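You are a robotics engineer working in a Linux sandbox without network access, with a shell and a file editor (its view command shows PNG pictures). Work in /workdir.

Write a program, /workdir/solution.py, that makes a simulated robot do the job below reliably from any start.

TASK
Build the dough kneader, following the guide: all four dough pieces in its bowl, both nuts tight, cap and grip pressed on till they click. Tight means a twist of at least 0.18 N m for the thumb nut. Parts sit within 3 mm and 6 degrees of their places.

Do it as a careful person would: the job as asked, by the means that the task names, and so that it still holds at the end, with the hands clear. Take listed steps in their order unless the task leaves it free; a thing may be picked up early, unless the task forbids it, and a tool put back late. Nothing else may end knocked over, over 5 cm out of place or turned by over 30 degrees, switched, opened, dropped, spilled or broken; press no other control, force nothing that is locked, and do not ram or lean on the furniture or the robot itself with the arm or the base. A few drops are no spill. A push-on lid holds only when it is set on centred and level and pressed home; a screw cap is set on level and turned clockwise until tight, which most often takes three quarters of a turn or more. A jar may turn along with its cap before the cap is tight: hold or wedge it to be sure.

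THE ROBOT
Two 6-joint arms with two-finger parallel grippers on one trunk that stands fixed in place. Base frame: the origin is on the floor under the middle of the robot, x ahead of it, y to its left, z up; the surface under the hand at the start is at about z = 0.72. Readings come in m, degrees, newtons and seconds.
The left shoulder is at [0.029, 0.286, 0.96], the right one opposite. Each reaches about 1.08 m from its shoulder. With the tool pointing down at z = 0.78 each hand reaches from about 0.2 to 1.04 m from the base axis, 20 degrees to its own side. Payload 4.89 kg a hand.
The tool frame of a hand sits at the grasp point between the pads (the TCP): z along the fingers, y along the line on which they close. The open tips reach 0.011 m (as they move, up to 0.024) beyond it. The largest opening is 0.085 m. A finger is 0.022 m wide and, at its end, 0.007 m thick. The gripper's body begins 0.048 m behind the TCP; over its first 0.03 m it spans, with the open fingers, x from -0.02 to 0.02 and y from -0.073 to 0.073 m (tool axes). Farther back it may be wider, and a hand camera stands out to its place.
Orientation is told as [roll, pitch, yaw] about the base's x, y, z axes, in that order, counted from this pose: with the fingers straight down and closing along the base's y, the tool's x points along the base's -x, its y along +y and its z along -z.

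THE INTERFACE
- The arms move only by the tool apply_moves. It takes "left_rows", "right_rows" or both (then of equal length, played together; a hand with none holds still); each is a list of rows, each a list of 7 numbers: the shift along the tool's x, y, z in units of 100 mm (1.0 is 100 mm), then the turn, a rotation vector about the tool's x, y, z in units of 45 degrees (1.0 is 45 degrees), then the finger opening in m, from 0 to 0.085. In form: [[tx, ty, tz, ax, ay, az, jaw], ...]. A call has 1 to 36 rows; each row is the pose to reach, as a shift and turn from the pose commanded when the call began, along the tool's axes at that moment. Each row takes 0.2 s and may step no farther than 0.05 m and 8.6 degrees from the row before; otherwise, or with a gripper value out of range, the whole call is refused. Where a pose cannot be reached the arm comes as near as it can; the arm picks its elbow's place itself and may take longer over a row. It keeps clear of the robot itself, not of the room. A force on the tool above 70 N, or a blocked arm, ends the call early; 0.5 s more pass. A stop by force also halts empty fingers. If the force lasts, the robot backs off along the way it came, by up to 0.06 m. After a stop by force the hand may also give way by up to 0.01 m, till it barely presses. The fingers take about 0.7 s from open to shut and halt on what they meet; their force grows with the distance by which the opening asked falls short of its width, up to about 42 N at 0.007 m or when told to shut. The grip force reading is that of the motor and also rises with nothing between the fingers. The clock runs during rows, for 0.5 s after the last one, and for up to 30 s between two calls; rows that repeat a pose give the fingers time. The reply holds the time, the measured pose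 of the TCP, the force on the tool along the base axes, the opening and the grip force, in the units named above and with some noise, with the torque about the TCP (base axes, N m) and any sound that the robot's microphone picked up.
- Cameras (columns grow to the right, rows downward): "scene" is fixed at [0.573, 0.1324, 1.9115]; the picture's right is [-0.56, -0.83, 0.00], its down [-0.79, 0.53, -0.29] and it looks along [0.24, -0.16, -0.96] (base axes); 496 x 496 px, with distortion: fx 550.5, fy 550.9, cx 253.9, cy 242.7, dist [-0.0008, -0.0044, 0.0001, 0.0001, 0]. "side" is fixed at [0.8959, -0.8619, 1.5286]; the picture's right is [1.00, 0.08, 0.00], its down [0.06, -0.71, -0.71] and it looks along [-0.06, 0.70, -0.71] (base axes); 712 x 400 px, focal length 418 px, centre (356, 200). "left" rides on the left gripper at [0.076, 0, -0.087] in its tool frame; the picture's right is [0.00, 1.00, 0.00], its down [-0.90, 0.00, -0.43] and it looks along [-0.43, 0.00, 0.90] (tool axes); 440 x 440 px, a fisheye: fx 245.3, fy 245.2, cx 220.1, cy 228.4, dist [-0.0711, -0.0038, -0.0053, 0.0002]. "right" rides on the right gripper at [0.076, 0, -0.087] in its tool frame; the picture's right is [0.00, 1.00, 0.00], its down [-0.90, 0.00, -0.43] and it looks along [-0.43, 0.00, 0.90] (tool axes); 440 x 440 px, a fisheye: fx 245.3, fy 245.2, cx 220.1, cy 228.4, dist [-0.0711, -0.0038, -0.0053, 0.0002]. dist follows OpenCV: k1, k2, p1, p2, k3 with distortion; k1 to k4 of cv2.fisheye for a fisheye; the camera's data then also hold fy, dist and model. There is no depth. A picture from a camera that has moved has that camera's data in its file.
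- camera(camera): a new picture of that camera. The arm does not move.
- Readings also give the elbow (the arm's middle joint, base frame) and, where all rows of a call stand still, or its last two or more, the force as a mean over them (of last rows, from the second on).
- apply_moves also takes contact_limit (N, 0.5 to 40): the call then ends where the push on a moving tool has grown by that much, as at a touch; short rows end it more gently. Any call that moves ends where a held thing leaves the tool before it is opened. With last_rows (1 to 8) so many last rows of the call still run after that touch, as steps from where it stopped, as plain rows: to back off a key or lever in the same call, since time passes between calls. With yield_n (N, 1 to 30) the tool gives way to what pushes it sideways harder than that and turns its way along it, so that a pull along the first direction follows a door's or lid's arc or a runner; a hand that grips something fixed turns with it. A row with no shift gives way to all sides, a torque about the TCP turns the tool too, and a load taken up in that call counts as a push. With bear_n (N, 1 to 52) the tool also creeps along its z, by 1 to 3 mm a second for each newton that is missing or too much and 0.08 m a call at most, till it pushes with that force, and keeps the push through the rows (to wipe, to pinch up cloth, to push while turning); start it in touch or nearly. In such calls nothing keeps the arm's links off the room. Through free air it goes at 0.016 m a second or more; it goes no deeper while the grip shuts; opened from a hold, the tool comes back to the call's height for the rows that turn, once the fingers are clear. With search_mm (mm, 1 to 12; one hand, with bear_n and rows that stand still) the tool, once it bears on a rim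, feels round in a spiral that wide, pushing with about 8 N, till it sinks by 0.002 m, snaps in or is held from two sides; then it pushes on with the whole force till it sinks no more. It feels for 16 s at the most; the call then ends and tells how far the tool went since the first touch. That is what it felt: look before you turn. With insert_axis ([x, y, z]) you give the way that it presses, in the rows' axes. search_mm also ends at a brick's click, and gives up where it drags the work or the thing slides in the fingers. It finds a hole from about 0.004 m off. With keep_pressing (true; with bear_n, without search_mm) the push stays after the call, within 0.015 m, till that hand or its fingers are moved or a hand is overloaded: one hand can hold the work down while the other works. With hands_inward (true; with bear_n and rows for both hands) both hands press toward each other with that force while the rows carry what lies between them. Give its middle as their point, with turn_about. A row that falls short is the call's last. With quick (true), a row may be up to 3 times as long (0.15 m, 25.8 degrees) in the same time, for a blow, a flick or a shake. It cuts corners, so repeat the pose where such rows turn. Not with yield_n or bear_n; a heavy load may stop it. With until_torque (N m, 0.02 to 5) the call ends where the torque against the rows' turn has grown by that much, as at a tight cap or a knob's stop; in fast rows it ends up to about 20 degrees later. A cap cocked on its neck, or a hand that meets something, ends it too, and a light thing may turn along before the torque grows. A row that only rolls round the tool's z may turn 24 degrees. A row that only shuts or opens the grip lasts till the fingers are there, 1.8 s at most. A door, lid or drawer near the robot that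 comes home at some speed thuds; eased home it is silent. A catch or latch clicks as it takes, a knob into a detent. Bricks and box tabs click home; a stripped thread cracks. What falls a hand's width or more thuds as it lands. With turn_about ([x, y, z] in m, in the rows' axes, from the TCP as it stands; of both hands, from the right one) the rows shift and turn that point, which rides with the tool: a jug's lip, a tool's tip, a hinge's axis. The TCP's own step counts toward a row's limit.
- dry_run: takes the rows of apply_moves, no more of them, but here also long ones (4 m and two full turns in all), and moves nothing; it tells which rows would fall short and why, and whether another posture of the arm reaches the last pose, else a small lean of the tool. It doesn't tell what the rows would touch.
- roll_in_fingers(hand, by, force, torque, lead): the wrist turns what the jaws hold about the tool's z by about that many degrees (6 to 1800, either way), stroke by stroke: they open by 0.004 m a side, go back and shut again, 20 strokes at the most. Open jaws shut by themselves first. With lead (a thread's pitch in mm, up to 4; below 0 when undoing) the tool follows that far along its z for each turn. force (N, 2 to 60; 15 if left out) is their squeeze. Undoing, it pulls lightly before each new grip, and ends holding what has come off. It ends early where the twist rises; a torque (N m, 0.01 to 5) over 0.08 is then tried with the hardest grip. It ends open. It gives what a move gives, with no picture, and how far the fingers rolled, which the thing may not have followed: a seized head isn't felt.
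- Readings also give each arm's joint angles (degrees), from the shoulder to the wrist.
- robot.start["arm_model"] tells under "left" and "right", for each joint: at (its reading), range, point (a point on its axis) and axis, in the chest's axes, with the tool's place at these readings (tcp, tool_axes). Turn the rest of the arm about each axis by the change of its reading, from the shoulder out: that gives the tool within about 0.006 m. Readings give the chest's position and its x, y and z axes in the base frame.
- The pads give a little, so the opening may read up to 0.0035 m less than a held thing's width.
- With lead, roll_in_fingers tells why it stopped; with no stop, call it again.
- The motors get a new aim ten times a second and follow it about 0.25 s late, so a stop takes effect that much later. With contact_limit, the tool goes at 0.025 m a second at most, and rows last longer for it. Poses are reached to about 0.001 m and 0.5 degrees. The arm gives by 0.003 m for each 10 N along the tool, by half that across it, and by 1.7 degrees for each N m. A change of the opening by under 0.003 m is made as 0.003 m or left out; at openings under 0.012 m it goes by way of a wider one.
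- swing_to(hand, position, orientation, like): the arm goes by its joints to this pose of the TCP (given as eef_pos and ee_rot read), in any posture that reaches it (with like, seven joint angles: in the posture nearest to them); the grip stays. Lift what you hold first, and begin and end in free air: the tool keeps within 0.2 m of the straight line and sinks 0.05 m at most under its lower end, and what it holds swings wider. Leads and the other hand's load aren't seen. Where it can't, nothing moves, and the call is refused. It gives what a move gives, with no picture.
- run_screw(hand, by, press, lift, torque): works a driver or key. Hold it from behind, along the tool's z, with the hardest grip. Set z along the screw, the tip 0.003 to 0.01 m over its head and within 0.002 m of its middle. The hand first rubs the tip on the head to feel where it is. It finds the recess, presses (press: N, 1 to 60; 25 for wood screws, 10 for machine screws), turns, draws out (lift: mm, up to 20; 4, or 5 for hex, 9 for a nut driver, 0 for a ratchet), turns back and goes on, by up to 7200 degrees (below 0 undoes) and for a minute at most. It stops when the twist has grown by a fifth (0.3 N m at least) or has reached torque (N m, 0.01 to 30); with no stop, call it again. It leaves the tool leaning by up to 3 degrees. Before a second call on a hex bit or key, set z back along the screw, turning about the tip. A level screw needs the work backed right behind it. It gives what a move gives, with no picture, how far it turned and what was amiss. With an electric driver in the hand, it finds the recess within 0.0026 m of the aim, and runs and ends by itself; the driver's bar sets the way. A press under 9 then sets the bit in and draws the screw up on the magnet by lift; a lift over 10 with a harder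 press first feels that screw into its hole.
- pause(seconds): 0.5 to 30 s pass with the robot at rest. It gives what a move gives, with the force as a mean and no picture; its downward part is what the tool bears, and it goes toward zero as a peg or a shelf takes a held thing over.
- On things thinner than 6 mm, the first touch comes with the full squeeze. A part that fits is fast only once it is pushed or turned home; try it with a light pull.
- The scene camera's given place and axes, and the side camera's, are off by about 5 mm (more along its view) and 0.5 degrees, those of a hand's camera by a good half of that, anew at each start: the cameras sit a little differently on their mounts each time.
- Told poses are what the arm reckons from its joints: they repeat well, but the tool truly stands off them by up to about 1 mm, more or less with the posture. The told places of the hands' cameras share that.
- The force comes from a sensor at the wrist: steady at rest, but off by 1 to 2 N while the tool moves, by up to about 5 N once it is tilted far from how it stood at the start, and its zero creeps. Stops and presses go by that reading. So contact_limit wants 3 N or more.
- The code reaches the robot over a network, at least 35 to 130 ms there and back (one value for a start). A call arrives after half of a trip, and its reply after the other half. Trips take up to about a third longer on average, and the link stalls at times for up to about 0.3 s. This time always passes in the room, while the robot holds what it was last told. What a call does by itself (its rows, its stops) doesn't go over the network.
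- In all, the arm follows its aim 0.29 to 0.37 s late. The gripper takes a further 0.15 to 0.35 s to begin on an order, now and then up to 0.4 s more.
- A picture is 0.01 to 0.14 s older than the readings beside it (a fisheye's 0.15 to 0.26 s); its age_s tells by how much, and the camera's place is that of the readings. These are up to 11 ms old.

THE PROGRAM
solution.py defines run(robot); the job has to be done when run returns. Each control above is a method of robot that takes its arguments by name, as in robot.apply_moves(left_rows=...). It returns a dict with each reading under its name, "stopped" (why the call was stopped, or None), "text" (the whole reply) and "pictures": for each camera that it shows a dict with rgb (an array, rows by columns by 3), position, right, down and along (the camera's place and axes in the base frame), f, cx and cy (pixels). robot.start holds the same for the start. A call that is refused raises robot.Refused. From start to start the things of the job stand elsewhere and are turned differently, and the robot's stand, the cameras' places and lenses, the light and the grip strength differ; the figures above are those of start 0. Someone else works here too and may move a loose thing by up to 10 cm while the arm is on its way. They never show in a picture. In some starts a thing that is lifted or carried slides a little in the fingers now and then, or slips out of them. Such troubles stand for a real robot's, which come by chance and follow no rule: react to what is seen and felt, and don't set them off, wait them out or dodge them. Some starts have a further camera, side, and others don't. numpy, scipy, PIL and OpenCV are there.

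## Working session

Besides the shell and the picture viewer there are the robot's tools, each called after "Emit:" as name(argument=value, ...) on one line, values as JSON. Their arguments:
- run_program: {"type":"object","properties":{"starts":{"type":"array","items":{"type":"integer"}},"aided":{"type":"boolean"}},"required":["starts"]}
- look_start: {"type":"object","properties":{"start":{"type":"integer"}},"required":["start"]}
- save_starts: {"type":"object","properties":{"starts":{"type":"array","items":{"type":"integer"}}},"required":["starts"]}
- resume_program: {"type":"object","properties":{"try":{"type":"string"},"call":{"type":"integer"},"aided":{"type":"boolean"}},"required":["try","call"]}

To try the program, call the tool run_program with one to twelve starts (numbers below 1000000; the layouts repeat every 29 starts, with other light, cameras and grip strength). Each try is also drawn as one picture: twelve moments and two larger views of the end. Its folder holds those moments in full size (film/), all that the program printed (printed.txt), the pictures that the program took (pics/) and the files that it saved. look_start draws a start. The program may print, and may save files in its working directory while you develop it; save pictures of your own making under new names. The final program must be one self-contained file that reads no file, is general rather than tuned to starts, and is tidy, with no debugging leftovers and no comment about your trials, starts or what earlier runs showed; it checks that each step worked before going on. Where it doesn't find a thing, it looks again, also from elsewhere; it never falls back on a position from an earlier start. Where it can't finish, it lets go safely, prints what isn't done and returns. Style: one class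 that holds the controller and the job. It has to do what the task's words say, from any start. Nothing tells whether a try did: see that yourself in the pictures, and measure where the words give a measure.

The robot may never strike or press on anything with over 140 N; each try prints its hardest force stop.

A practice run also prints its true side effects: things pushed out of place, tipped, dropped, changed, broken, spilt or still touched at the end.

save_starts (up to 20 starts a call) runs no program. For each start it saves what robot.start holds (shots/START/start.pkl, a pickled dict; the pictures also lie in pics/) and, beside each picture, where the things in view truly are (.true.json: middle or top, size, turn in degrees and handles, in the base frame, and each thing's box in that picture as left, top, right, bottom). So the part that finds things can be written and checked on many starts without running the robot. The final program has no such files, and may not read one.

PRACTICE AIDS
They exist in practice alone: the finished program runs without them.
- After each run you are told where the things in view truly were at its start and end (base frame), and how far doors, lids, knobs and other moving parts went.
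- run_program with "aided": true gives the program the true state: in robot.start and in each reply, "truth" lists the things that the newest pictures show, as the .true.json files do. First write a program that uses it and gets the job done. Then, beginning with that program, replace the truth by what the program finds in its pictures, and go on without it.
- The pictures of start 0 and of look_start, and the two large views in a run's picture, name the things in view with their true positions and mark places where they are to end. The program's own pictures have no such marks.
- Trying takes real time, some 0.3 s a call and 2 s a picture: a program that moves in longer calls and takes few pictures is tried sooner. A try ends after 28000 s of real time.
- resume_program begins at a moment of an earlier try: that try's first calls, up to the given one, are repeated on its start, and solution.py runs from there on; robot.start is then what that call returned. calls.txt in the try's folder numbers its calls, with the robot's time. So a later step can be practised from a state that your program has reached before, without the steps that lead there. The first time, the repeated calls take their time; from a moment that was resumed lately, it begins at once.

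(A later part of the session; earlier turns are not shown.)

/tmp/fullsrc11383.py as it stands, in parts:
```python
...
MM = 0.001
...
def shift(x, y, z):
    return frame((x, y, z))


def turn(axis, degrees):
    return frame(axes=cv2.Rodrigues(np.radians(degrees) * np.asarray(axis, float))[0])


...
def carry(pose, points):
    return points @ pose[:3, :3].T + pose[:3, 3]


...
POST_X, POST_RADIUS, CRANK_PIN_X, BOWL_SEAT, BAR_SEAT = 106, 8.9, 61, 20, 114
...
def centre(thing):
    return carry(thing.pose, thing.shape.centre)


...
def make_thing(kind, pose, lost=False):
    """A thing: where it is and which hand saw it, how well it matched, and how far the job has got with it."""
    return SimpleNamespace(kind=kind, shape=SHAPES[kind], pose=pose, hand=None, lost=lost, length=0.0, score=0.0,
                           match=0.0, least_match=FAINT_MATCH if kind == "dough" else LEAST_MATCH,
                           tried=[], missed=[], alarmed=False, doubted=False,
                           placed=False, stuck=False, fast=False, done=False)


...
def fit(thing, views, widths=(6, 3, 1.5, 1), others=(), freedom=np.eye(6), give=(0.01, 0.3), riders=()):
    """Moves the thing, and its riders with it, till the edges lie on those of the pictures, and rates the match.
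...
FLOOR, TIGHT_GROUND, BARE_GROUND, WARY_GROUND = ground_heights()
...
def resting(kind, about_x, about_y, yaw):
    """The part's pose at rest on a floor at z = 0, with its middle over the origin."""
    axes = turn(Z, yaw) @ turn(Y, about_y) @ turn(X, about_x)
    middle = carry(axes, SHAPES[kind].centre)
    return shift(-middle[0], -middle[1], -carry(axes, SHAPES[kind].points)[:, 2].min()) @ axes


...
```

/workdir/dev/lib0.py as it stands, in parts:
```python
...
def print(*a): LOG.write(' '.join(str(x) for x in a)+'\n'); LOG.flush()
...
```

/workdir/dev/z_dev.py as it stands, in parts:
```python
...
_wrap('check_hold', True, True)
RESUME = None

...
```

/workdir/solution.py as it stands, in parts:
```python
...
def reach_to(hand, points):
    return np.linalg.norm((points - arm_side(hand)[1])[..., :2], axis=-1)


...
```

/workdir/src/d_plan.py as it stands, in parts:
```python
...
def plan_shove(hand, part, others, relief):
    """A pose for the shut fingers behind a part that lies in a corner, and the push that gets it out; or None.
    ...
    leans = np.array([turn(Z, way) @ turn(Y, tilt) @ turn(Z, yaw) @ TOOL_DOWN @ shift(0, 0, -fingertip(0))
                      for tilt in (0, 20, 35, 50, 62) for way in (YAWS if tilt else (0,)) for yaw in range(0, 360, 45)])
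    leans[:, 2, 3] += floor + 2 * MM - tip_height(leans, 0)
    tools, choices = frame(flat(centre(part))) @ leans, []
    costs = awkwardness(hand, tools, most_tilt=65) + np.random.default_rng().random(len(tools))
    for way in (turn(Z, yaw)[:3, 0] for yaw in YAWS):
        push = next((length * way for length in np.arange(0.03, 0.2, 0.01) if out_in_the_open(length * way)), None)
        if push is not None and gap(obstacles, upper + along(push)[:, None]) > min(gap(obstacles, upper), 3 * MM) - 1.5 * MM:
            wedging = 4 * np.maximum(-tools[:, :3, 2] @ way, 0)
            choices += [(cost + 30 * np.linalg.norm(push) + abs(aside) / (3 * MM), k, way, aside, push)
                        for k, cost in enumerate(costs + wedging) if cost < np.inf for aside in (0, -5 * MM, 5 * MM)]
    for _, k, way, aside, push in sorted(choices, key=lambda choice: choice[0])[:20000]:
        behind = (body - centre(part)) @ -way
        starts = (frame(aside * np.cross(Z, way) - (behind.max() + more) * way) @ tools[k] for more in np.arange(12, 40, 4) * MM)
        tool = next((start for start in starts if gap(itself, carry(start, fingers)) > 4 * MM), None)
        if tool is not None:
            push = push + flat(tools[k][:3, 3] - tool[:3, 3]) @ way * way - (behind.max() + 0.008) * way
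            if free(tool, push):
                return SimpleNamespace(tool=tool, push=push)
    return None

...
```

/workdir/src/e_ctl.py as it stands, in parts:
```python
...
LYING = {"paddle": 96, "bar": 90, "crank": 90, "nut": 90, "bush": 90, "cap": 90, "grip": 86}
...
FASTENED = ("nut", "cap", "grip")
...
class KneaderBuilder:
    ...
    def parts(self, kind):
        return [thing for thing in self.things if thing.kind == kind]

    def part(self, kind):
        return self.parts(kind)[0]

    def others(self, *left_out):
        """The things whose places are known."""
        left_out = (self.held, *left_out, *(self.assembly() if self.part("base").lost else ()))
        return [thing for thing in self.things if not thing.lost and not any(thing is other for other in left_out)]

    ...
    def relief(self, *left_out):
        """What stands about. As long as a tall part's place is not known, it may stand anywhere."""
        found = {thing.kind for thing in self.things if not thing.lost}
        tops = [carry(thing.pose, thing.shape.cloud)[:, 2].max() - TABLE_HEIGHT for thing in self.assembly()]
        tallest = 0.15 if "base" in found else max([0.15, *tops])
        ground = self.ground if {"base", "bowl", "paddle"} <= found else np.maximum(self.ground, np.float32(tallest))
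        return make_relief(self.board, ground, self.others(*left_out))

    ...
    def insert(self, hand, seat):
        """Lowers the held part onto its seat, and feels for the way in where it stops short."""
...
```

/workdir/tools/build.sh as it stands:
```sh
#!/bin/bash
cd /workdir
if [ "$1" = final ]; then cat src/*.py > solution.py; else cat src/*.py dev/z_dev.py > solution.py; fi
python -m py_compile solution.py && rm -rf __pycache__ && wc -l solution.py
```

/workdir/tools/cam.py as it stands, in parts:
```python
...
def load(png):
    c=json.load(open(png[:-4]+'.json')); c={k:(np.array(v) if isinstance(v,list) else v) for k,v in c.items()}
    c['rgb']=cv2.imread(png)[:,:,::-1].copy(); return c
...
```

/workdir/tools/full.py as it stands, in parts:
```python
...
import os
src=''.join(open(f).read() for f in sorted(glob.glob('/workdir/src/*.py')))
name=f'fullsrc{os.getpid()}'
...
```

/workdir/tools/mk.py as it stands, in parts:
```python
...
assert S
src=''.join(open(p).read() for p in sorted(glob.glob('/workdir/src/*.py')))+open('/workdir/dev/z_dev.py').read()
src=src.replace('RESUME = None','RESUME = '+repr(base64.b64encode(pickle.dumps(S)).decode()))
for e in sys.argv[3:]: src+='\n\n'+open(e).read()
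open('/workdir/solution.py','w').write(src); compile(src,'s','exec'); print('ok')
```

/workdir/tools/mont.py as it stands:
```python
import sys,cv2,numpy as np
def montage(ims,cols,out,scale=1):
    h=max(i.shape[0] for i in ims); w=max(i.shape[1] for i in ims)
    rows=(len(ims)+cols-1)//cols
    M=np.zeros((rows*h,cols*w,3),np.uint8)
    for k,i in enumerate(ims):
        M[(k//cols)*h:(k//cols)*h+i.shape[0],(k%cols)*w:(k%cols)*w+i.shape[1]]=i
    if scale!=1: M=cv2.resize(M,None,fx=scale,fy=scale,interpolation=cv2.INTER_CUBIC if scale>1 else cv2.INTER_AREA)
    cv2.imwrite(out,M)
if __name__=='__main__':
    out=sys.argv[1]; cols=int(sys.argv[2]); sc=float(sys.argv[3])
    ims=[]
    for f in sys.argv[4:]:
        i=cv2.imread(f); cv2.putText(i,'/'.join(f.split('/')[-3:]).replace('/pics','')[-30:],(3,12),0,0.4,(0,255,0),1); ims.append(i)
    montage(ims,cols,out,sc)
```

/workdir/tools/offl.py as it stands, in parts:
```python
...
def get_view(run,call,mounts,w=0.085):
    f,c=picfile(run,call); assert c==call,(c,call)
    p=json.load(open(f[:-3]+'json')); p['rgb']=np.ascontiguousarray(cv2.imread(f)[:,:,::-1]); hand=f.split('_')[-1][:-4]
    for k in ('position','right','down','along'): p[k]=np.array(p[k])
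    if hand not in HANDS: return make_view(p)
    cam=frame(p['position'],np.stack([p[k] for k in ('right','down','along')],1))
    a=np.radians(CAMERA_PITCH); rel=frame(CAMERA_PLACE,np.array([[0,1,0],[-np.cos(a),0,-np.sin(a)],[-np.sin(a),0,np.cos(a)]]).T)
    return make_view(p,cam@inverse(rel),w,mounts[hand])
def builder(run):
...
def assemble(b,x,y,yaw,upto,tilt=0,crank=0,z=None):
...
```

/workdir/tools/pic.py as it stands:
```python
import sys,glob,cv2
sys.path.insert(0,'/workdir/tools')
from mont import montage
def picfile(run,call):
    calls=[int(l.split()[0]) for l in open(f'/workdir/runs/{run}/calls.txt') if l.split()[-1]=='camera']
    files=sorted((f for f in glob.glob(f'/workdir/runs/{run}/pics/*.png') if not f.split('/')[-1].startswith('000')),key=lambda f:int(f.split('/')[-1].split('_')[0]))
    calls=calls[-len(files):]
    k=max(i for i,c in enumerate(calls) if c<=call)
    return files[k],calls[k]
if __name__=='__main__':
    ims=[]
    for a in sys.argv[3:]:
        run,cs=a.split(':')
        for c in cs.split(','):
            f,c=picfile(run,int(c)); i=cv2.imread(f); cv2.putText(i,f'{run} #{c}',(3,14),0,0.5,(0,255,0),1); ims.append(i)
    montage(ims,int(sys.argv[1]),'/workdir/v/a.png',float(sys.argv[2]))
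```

```bash
cd /workdir && cat > /tmp/st343.py <<'E'
import sys; sys.path.insert(0,'/workdir/tools')
from offl import *
import base64
run='051_start343'
b=builder(run)
assemble(b,0.817,-0.063,-88,'cap',crank=0)
pin=carry(b.part('crank').pose,np.array([CRANK_PIN_X,0,0])*MM); print('pin',pin)
if pin[1]>-0.063:
    assemble(b,0.817,-0.063,-88,'cap',crank=1); print('pin',carry(b.part('crank').pose,np.array([CRANK_PIN_X,0,0])*MM))
for k in FASTENED[:2]:
    for t in b.parts(k): t.fast=True
g=b.part('grip')
best=None
views=[get_view(run,c,b.mounts) for c in (845,847,849)]
rest=b.others(g)
for yaw in (135,-45,45,-135):
    p=turn(Z,yaw)@resting('grip',LYING['grip'],0,0); t=make_thing('grip',p); t.pose=shift(*(np.array([0.837,-0.209,0.741])-centre(t)))@p
    f=fit(t,views,(6,3,1.5,1),rest); print(yaw,f.match,centre(f))
    if best is None or f.match>best.match: best=f
g.pose=best.pose; g.lost=False; g.tried=[np.eye(4)]
for t in b.things: t.hand='right'
def plain(t): return {k:v for k,v in vars(t).items() if k!='shape'}
state=dict(opening=b.opening,mounts=b.mounts,parked={'left'},active='right',n=843)
S=(state,plain(b.board),[plain(t) for t in b.things])
pickle.dump(S,open('/tmp/S343.pkl','wb'))
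b.ground=BARE_GROUND
t=time.time(); p=plan_shove('right',g,b.others(g),b.relief(g)); print(p,time.time()-t)
print([picfile(run,c) for c in (843,845,847,849)])
E
python /tmp/st343.py
```

```text
pin [ 0.81912887 -0.12396284  0.8656    ]
135 0.5868096147692644 [ 0.83705843 -0.20987121  0.74124543]
-45 0.4160807714346911 [ 0.83607044 -0.2111015   0.74139236]
45 0.116280498762196 [ 0.83632489 -0.20957266  0.74278634]
-135 0.12235746479931989 [ 0.83616607 -0.20815274  0.74145238]
namespace(tool=array([[-7.07106781e-01, -7.07106781e-01,  1.49423687e-16,
         7.98032981e-01],
       [-6.64463024e-01,  6.64463024e-01,  3.42020143e-01,
        -2.18113891e-01],
       [-2.41844763e-01,  2.41844763e-01, -9.39692621e-01,
         7.58987867e-01],
       [ 0.00000000e+00,  0.00000000e+00,  0.00000000e+00,
         1.00000000e+00]]), push=array([0.108, 0.   , 0.   ])) 2.4996752738952637
[('/workdir/runs/051_start343/pics/904_right.png', 843), ('/workdir/runs/051_start343/pics/906_right.png', 845), ('/workdir/runs/051_start343/pics/908_right.png', 847), ('/workdir/runs/051_start343/pics/910_right.png', 849)]
```

```bash
cd /workdir && python tools/pic.py 3 1.2 051_start343:843,845,847 && cat src/c_map.py && grep -n "def reach_to" -A6 src/*.py
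```

```text
# ---------------------------------------------------------------- the height map

CELL = 2 * MM
MAP_CORNER = np.array([-0.42, -0.76])
MAP_CELLS = (400, 760)
GUIDE_HALF_WIDTH, GUIDE_SLOPE, GUIDE_HEIGHT = 0.215, 1.7, 0.28
CLUTTER_GAP, CLUTTER_HEIGHT = 0.07, 0.12


def map_points():
    return lattice(*(corner + CELL * np.arange(n) for corner, n in zip(MAP_CORNER, MAP_CELLS)))


def map_cells(local):
    cells = np.rint((local[..., :2] - MAP_CORNER) / CELL).astype(int)
    return cells[..., 0].clip(0, MAP_CELLS[0] - 1), cells[..., 1].clip(0, MAP_CELLS[1] - 1)


def ground_heights():
    """In the board's frame: the floor that parts rest on, scant and ample room for the guide, and room for clutter."""
    x, y = np.moveaxis(map_points(), -1, 0)
    floor = BOARD_SIZE[2] * ((abs(x) < BOARD_SIZE[0] / 2) & (abs(y) < BOARD_SIZE[1] / 2))
    guides = [np.clip((x - BOARD_SIZE[0] / 2 - less) * GUIDE_SLOPE, 0, GUIDE_HEIGHT) * (abs(y) < GUIDE_HALF_WIDTH - less)
              for less in (0.01, 0)]
    clutter = np.clip((abs(y) - BOARD_SIZE[1] / 2 - CLUTTER_GAP) * 2.5, 0, CLUTTER_HEIGHT)
    return np.maximum.accumulate([floor, *guides, clutter]).astype(np.float32)


FLOOR, TIGHT_GROUND, BARE_GROUND, WARY_GROUND = ground_heights()


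def widened(heights, margin):
    size = 2 * round(margin / CELL) + 1
    return cv2.dilate(heights, cv2.getStructuringElement(cv2.MORPH_ELLIPSE, (size, size)))


def lowest(thing):
    return carry(thing.pose, thing.shape.points)[:, 2].min()


def top_of(thing):
    return thing.shape.cloud[:, 2].max()


def footprint(board, thing):
    return map_cells(carry(inverse(board.pose) @ thing.pose, thing.shape.cloud))


def make_relief(board, ground, things):
    """Heights of all that stands about, widened a little for close work and more for travel."""
    heights = ground.copy()
    to_board = inverse(board.pose)
    for thing in things:
        local = carry(to_board @ thing.pose, thing.shape.cloud)
        np.maximum.at(heights, map_cells(local), local[:, 2].astype(np.float32))
    return SimpleNamespace(
        board=board, to_board=to_board, exact=heights, near=widened(heights, 4 * MM), far=widened(heights, 22 * MM) + 15 * MM)


def headroom(relief, heights, points):
    local = carry(relief.to_board, points)
    return np.min(local[..., 2] - heights[map_cells(local)])


BODY_POINTS = np.concatenate([skin(piece, 10 * MM) for piece in body_pieces()])
ARM_RADIUS = 62 * MM
ARM_SHELL = np.array([(0, 0, -52)] + [(35 * np.cos(a), 35 * np.sin(a), -38) for a in np.arange(6) * np.pi / 3]) * MM


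def hand_points(*openings):
    """Points on the gripper at these openings, in the tool's frame."""
    return np.concatenate([skin(piece, 6 * MM) for opening in openings for piece in finger_pieces(opening)] + [BODY_POINTS])


def arm_axis(tool, links):
    """Points along the middle of the arm, from the elbow to the gripper's body."""
    links = np.vstack([links, carry(tool, -0.2 * Z)])
    return np.linspace(links[:-1], links[1:], 7).reshape(-1, 3)


def arm_clearance(hand, joints, points, relief, heights):
    """The least height of the arm, and of these points of its tool, over the relief."""
    tool, links = arm_pose(hand, joints)
    shell = arm_axis(tool, links)[:, None] + ARM_SHELL
    return min(headroom(relief, heights, carry(tool, points)), headroom(relief, relief.far, shell))


def arm_hull(hand, joints, points):
    """Points on the arm, and these points of its tool, in the base frame."""
    tool, links = arm_pose(hand, joints)
    axis = np.vstack([np.linspace(arm_side(hand)[1], links[0], 8), arm_axis(tool, links)])
    ball = ARM_RADIUS * unit(lattice(*[(-1, 0, 1)] * 3).reshape(-1, 3))
    return np.concatenate([carry(tool, points), (axis[:, None] + ball).reshape(-1, 3)])
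src/a_geom.py:262:def reach_to(hand, points):
src/a_geom.py-263-    return np.linalg.norm((points - arm_side(hand)[1])[..., :2], axis=-1)
src/a_geom.py-264-
src/a_geom.py-265-
src/a_geom.py-266-def nearer_hand(point):
src/a_geom.py-267-    return min(HANDS, key=lambda hand: reach_to(hand, point))
src/a_geom.py-268-
```

View /workdir/v/a.png

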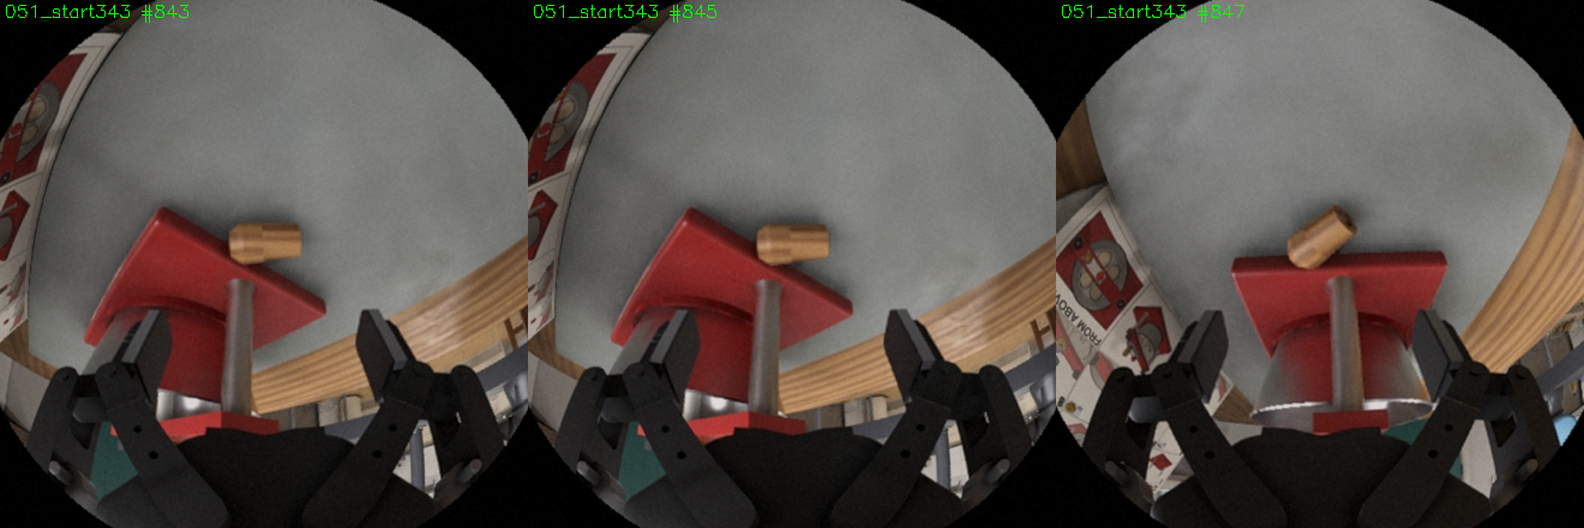

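```bash
cd /workdir && python - <<'E'
p='src/d_plan.py'; s=open(p).read()
old='''            wedging = 4 * np.maximum(-tools[:, :3, 2] @ way, 0)
            choices += [(cost + 30 * np.linalg.norm(push) + abs(aside) / (3 * MM), k, way, aside, push)
                        for k, cost in enumerate(costs + wedging) if cost < np.inf for aside in (0, -5 * MM, 5 * MM)]
'''
new='''            wedging = 4 * np.maximum(-tools[:, :3, 2] @ way, 0)
            remoteness = 30 * (np.linalg.norm(push) + max(reach_to(hand, centre(part) + push) - 0.8, 0))
            choices += [(cost + abs(aside) / (3 * MM), k, way, aside, push)
                        for k, cost in enumerate(costs + wedging + remoteness) if cost < np.inf for aside in (0, -5 * MM, 5 * MM)]
'''
assert old in s; open(p,'w').write(s.replace(old,new))
E
python /tmp/st343.py | tail -12
cat > /tmp/mkS.py <<'E'
import sys,pickle,base64,glob
S=pickle.load(open(sys.argv[1],'rb'))
src=''.join(open(p).read() for p in sorted(glob.glob('/workdir/src/*.py')))+open('/workdir/dev/z_dev.py').read()
src=src.replace('RESUME = None','RESUME = '+repr(base64.b64encode(pickle.dumps(S)).decode()))
for e in sys.argv[2:]: src+='\n\n'+open(e).read()
open('/workdir/solution.py','w').write(src); compile(src,'s','exec'); print('ok')
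E
python /tmp/mkS.py /tmp/S343.pkl; python - <<'E'
import pickle
S=pickle.load(open('/tmp/S343.pkl','rb')); print(S[0]['mounts'], S[1].keys())
E
```

```text
pin [ 0.81912887 -0.12396284  0.8656    ]
135 0.5868096147692644 [ 0.83705843 -0.20987121  0.74124543]
-45 0.4160807714346911 [ 0.83607044 -0.2111015   0.74139236]
45 0.116280498762196 [ 0.83632489 -0.20957266  0.74278634]
-135 0.12235746479931989 [ 0.83616607 -0.20815274  0.74145238]
namespace(tool=array([[-0.94460395,  0.28014092, -0.17101007,  0.87846641],
       [ 0.22188847,  0.92899525,  0.29619813, -0.20701866],
       [ 0.24184476,  0.24184476, -0.93969262,  0.75898787],
       [ 0.        ,  0.        ,  0.        ,  1.        ]]), push=array([-0.11397925, -0.03054065,  0.        ])) 3.023660898208618
[('/workdir/runs/051_start343/pics/904_right.png', 843), ('/workdir/runs/051_start343/pics/906_right.png', 845), ('/workdir/runs/051_start343/pics/908_right.png', 847), ('/workdir/runs/051_start343/pics/910_right.png', 849)]
ok
{'right': namespace(pose=array([[ 0.99998237, -0.0057741 ,  0.00138274,  0.00128878],
       [ 0.00577246,  0.99998264,  0.00118665,  0.0055202 ],
       [-0.00138957, -0.00117865,  0.99999834, -0.00451123],
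       [ 0.        ,  0.        ,  0.        ,  1.        ]]), certainty=array([[ 8.71235665e+08, -1.51375744e+07, -2.76473370e+06,
         6.27923282e+06,  2.83375121e+08,  7.42809036e+07],
       [-1.51375744e+07,  3.87891246e+08,  4.01536732e+07,
        -1.26259577e+08, -5.35237945e+06, -1.47413864e+06],
       [-2.76473370e+06,  4.01536732e+07,  1.62859588e+08,
        -2.77538468e+07, -1.88106918e+06, -5.42153760e+05],
       [ 6.27923282e+06, -1.26259577e+08, -2.77538468e+07,
         4.60018318e+07,  2.31193347e+06,  3.21009765e+05],
       [ 2.83375121e+08, -5.35237945e+06, -1.88106918e+06,
         2.31193347e+06,  1.02507354e+08,  1.99824350e+07],
       [ 7.42809036e+07, -1.47413864e+06, -5.42153760e+05,
         3.21009765e+05,  1.99824350e+07,  2.45302349e+07]])), 'left': namespace(pose=array([[ 9.99980519e-01, -3.13967850e-03, -5.39474687e-03,
        -5.69002634e-04],
       [ 3.15708690e-03,  9.99989828e-01,  3.22143710e-03,
        -3.69626956e-05],
       [ 5.38457772e-03, -3.23840603e-03,  9.99980259e-01,
         1.12358084e-03],
       [ 0.00000000e+00,  0.00000000e+00,  0.00000000e+00,
         1.00000000e+00]]), certainty=array([[ 6.22600059e+08,  5.34326641e+07,  8.16148078e+06,
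        -1.58635150e+07,  1.90374166e+08,  6.43862275e+07],
       [ 5.34326641e+07,  3.12166503e+08,  4.14347292e+07,
        -9.82854154e+07,  1.37787527e+07,  3.06085983e+06],
       [ 8.16148078e+06,  4.14347292e+07,  1.07256703e+08,
        -2.48840132e+07,  3.01632744e+06,  5.51881163e+05],
       [-1.58635150e+07, -9.82854154e+07, -2.48840132e+07,
         3.46208185e+07, -3.88163725e+06, -7.58831955e+05],
       [ 1.90374166e+08,  1.37787527e+07,  3.01632744e+06,
        -3.88163725e+06,  6.41816829e+07,  1.79631259e+07],
       [ 6.43862275e+07,  3.06085983e+06,  5.51881163e+05,
        -7.58831955e+05,  1.79631259e+07,  1.48353369e+07]]))} dict_keys(['kind', 'pose', 'hand', 'lost', 'length', 'score', 'match', 'least_match', 'tried', 'missed', 'alarmed', 'doubted', 'placed', 'stuck', 'fast', 'done'])
```

```bash
cd /workdir && sed -i "s/^for t in b.things: t.hand='right'/for t in b.things: t.hand='right'\nb.part('base').hand=None/" /tmp/st343.py && python /tmp/st343.py >/dev/null && python /tmp/mkS.py /tmp/S343.pkl
```

```text
ok
```

Emit:
resume_program(try="051_start343", call=843)

```text
start 343: the program ran to its end; ended at 2525 s after 121 calls; force stops 0; side effects: none; picture: runs/052_start343/film.png
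truly, at the start (base frame, m): kneader base middle [0.822, -0.05, 0.798], turned -90.0 degrees; kneader bowl middle [0.876, 0.256, 0.769], turned 175.0 degrees; dough paddle middle [0.917, -0.275, 0.797], turned -90.0 degrees; dough piece middle [0.743, 0.326, 0.745], turned 8.0 degrees; dough piece middle [0.605, 0.233, 0.736], turned -48.0 degrees; dough piece middle [0.697, 0.193, 0.745], turned -38.0 degrees; dough piece middle [0.693, 0.057, 0.745], turned -60.0 degrees; cross bar middle [0.855, -0.332, 0.735], turned 83.0 degrees; brass bush middle [0.611, -0.349, 0.73], turned 159.0 degrees; crank arm middle [0.68, -0.16, 0.747], turned -10.0 degrees; thumb nut middle [0.98, -0.485, 0.738], turned 94.0 degrees; thumb nut middle [0.981, -0.437, 0.738], turned -65.0 degrees; red cap middle [0.678, -0.487, 0.736], turned 19.0 degrees; wooden grip middle [0.654, 0.434, 0.733], turned 139.0 degrees
truly, at the end (base frame, m): kneader base middle [0.817, -0.063, 0.798], turned -88.0 degrees; kneader bowl middle [0.817, -0.064, 0.789], turned 147.0 degrees; dough paddle middle [0.817, -0.063, 0.821], turned -88.0 degrees; dough piece middle [0.847, -0.092, 0.769], turned -96.0 degrees; dough piece middle [0.788, -0.036, 0.769], turned -88.0 degrees; dough piece middle [0.794, -0.094, 0.769], turned 25.0 degrees; dough piece middle [0.841, -0.036, 0.769], turned 16.0 degrees; cross bar middle [0.817, -0.062, 0.849], turned 92.0 degrees; brass bush middle [0.817, -0.063, 0.854], turned 38.0 degrees; crank arm middle [0.818, -0.094, 0.883], turned -88.0 degrees; thumb nut middle [0.812, 0.043, 0.864], turned -17.0 degrees; thumb nut middle [0.821, -0.169, 0.864], turned -43.0 degrees; red cap middle [0.817, -0.064, 0.889], turned 46.0 degrees; wooden grip middle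 [0.818, -0.125, 0.901], turned 26.0 degrees; napkin middle [0.612, 0.538, 0.72], its own corners [[0.478, 0.675, 0.721], [0.474, 0.415, 0.721], [0.737, 0.407, 0.721], [0.741, 0.667, 0.722]], 100% lying open; kitchen scale tare button middle [0.225, -0.639, 0.779], slid to -0.0 (shut 0.0, open 0.002)
truly, parts that move: kitchen scale tare button slides from 0 (shut) to 2 (open) mm: -0 at the start, -0 to -0 on the way, -0 at the end
The kneader is built.
```

```bash
cd /workdir && cut -c1-230 runs/052_start343/log.txt | head -90
```

```text
== find_parts  call 843 t 2238 cpu 0 pics 0
== set_up_base  call 843 t 2238 cpu 0 pics 0
  > locate base
   views till # 849
  inspect right base  True 0.60 at [817.2 -64.2 797.4] lean 0.1
== advance grip call 849 t 2249 cpu 2 pics 3
  > locate grip
   views till # 856
  inspect right grip  True 0.50 at [837.2 -209.9 741.5] lean 84.1
   # 859 camera
  > glance grip
     fit glance grip match 0.68 score 83 moved [0.1 1.1 0.0] rot [0.  1.  0.1]
   # 860 2283s right=2 contact_limit=5 [885.6 -219.6 796.3] [14.4, 13.7, -13.5] F [-0.8, -0.4, -0.4] T [0.07, -0.04, -0.04] w 0.0 f 28.2  
   # 861 2286s right=11 contact_limit=5 [878.8 -206.6 759.8] [14.7, 14.1, -13.0] F [-0.5, -0.2, -0.5] T [0.03, -0.01, -0.01] w 0.0 f 28.4  
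   # 862 2293s right=34 contact_limit=4 [755.0 -240.2 759.3] [14.1, 14.0, -13.6] F [0.1, -0.2, -0.5] T [0.04, 0.09, 0.02] w 0.0 f 27.9  
   # 863 2295s right=7 [760.9 -251.8 797.1] [14.1, 14.0, -13.6] F [-0.9, -0.3, -1.1] T [0.08, -0.05, -0.04] w 0.0 f 28.3  
== advance grip call 863 t 2295 cpu 13 pics 7
  > locate grip
   high views till # 871
   views till # 878
  inspect right grip  True 0.53 at [762.7 -207.0 741.3] lean 86.6
  > pick right grip
   # 880 camera
  > glance grip
     fit glance grip match 0.66 score 46 moved [-0.2 0.4 0.0] rot [0. 0. 0.]
   # 881 2342s right=26 contact_limit=5 [764.4 -226.9 779.5] [3.8, 29.7, -73.8] F [-1.4, -0.5, -0.4] T [0.08, -0.11, -0.09] w 55.2 f 0.1  
   # 882 2343s right=6 contact_limit=5 [764.3 -217.5 763.4] [4.1, 30.3, -74.2] F [-1.6, -0.7, -0.1] T [0.08, -0.16, -0.12] w 55.2 f 0.1  
   # 883 2345s right=4 contact_limit=3 [764.3 -216.2 761.2] [4.1, 30.3, -74.2] F [-1.1, -0.3, -0.2] T [0.06, -0.08, -0.1] w 55.2 f 0.2  
   # 884 2347s right=4 [764.4 -216.3 761.5] [4.0, 29.9, -73.9] F [-1.3, -0.4, 2.1] T [0.19, -0.18, -0.11] w 43.2 f 34.1  
   # 885 2348s right=5 contact_limit=20 [764.1 -216.3 776.2] [3.9, 29.8, -74.0] F [-1.4, -0.4, -1.4] T [0.12, -0.08, -0.11] w 43.2 f 35.0  
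  > set_down right
  > check_hold right
   # 887 camera
     fit check_hold grip match 0.56 score 42 moved [0.0 0.1 0.0] rot [-0. -0.  0.]
     fit check_hold grip match 0.40 score 20 moved [0.1 -0.0 0.0] rot [-0. -0. -0.]
     fit check_hold grip match 0.56 score 42 moved [0.0 0.1 0.0] rot [-0. -0.  0.]
     fit check_hold grip match 0.62 score 50 moved [0.6 -0.2 0.0] rot [-0. -0. -0.]
     fit check_hold grip match 0.50 score 36 moved [0.0 0.1 0.0] rot [-0. -0.  0.]
     fit check_hold grip match 0.57 score 46 moved [0.8 -0.2 0.5] rot [-0. -0. -0.]
     fit check_hold grip match 0.43 score 26 moved [0.0 0.1 0.0] rot [-0.  0. -0.]
     fit check_hold grip match 0.46 score 30 moved [1.0 -0.3 0.6] rot [0. 0. 0.]
     fit check_hold grip match 0.37 score 17 moved [0.0 0.1 0.0] rot [-0.  0. -0.]
     fit check_hold grip match 0.27 score 3 moved [0.9 -0.3 0.3] rot [0. 0. 0.]
     held at [709.1 -402.8 760.6] lean 85.9
   # 888 2354s right=2 contact_limit=5 [717.2 -406.4 781.6] [4.8, 29.9, -12.6] F [0.4, 1.0, -1.7] T [-0.1, 0.2, 0.09] w 43.2 f 34.1  
   # 889 2356s right=7 contact_limit=4 [717.2 -406.3 765.6] [4.8, 29.9, -12.1] F [1.1, 1.2, -1.2] T [-0.12, 0.26, 0.13] w 43.2 f 34.2  
   # 890 2358s right=6 contact_limit=3 [716.6 -407.1 761.7] [4.4, 30.2, -12.8] F [0.1, 0.5, 1.7] T [-0.04, 0.21, 0.11] w 43.2 f 34.5  
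  > let_go right
   # 891 2360s right=4 [716.8 -406.8 760.6] [4.4, 30.2, -12.8] F [0.9, 1.2, -0.9] T [-0.12, 0.21, 0.14] w 55.2 f 0.0  
   # 892 2361s right=5 [726.9 -410.6 779.1] [4.4, 30.2, -12.8] F [0.3, 1.0, -1.8] T [-0.08, 0.21, 0.09] w 55.2 f 0.1  
== advance grip call 892 t 2361 cpu 20 pics 16
  > locate grip
   views till # 898
  inspect right grip  True 0.56 at [708.3 -403.2 741.2] lean 85.7
  > pick right grip
   # 900 camera
  > glance grip
     fit glance grip match 0.60 score 68 moved [-0.0 -0.8 0.0] rot [0.  1.2 0.1]
   # 901 2380s right=5 contact_limit=5 [718.6 -366.7 778.3] [-0.2, 40.6, 73.6] F [2.3, -0.4, 0.5] T [0.1, 0.25, -0.17] w 38.4 f 0.1  
   # 902 2382s right=9 contact_limit=5 [713.7 -384.6 756.2] [-0.2, 40.6, 74.1] F [2.7, -0.4, 0.5] T [0.1, 0.27, -0.18] w 38.4 f 0.1  
   # 903 2384s right=3 contact_limit=3 [713.7 -386.0 755.3] [0.2, 41.1, 73.9] F [3.0, -0.3, 0.4] T [0.06, 0.32, -0.19] w 38.4 f 0.1  
   # 904 2386s right=4 [713.8 -385.9 755.3] [0.2, 41.1, 73.9] F [3.0, -0.1, 0.4] T [0.03, 0.31, -0.18] w 26.4 f 34.7  
   # 905 2387s right=5 contact_limit=20 [714.0 -385.9 770.4] [0.2, 41.0, 73.8] F [2.9, -0.3, -0.3] T [0.04, 0.33, -0.23] w 26.4 f 34.7  
  > set_down right
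  > check_hold right
   # 908 camera
     fit check_hold grip match 0.81 score 90 moved [0.1 0.4 -0.0] rot [ 0.  -0.1 -0. ]
     fit check_hold grip match 0.74 score 80 moved [0.0 -0.0 -0.0] rot [-0. -0. -0.]
     fit check_hold grip match 0.81 score 90 moved [0.1 0.4 -0.0] rot [ 0.  -0.1 -0. ]
     fit check_hold grip match 0.78 score 86 moved [0.2 -0.0 -0.1] rot [-1.7 -0.  -0. ]
     fit check_hold grip match 0.35 score 17 moved [0.1 0.4 -0.0] rot [ 0. -0. -0.]
     fit check_hold grip match 0.68 score 69 moved [1.5 -0.4 2.0] rot [2.5 0.  0. ]
     fit check_hold grip match 0.30 score 9 moved [0.1 0.4 -0.0] rot [ 0. -0. -0.]
     fit check_hold grip match 0.23 score -4 moved [0.3 -0.1 -0.3] rot [-1.3 -0.  -0. ]
     fit check_hold grip match 0.23 score -4 moved [0.0 0.2 -0.0] rot [ 0. -0. -0.]
     fit check_hold grip match 0.16 score -16 moved [0.3 -0.1 0.4] rot [-0.3 -0.  -0. ]
     held at [708.5 -403.2 770.0] lean 0.2
   # 909 2395s right=2 contact_limit=5 [696.9 -399.3 789.5] [-0.2, -44.5, -14.7] F [-1.0, -3.0, 2.0] T [0.39, 0.12, 0.34] w 26.4 f 34.5  
   # 910 2397s right=7 contact_limit=4 [696.7 -399.2 774.2] [0.4, -44.8, -15.1] F [-0.6, -3.0, 2.0] T [0.37, 0.16, 0.33] w 26.4 f 34.7  
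   # 911 2399s right=6 contact_limit=3 [696.0 -400.0 770.0] [0.2, -44.1, -14.9] F [-1.0, -3.2, 1.8] T [0.41, 0.12, 0.35] w 26.4 f 34.7  
  > let_go right
   # 912 2401s right=4 [696.0 -400.0 770.0] [0.2, -44.1, -14.9] F [-1.0, -3.1, 1.7] T [0.38, 0.09, 0.35] w 38.4 f 0.2  
   # 913 2402s right=6 [676.3 -394.2 791.4] [0.2, -44.1, -14.9] F [-1.0, -3.1, 1.0] T [0.37, 0.03, 0.33] w 38.8 f 0.0  
== advance grip call 913 t 2402 cpu 22 pics 21
  > locate grip
   views till # 919
  inspect right grip  True 0.54 at [708.6 -402.4 750.4] lean 0.0
  > pick right grip
   # 921 camera
  > glance grip
```

```bash
cd /workdir && tools/build.sh final && cp solution.py dev/solution_053.py && grep -n -i -E "truth|open\(|pickle|RESUME|log\(|imwrite|debug|trial|start [0-9]" solution.py; python -m pyflakes solution.py 2>&1 | head; awk 'length>135' solution.py | wc -l; head -30 solution.py
```

```text
2209 solution.py
522:        red, green, blue = np.moveaxis(np.log(sample(cv2.blur(view.image, (3, 3)), pixels) + 5), -1, 0)
709:    red, green, blue = np.moveaxis(np.log(total / weights[..., None] + 0.01), -1, 0)
710:    mosaic.colour = np.dstack([np.log((np.exp(red) + np.exp(green) + np.exp(blue)) / 3), red - green, green - blue])
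727:    colour = cv2.log(cv2.GaussianBlur(image, (0, 0), 0.7) + 30)
799:        tints = -np.diff(np.log((view.image + 3) / board_colour(board, view)))
1124:    def out_in_the_open(push):
1141:        push = next((length * way for length in np.arange(0.03, 0.2, 0.01) if out_in_the_open(length * way)), None)
python3.13: No module named pyflakes
0
"""Builds the dough kneader, following its guide.

The parts are found by fitting their outlines to pictures of the hand cameras. Grasps and paths are
planned against a height map of what was found, and each step is checked by touch and by sight.
Lengths are in metres and angles in degrees, except that shapes are written in millimetres.
"""
import contextlib
import functools
import itertools
from types import SimpleNamespace

import cv2
import numpy as np
from scipy.spatial import cKDTree
from scipy.spatial.transform import Rotation

MM = 0.001
X, Y, Z = np.eye(3)
HANDS = ("right", "left")
OTHER = {"right": "left", "left": "right"}
TABLE_HEIGHT = 0.72
BOARD_SIZE = np.array([0.33, 0.88, 0.009])


# ---------------------------------------------------------------- poses (4 x 4 matrices)

def frame(position=(0, 0, 0), axes=np.eye(3)):
    pose = np.eye(4)
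    pose[:3, :3], pose[:3, 3] = axes, position
    return pose
```

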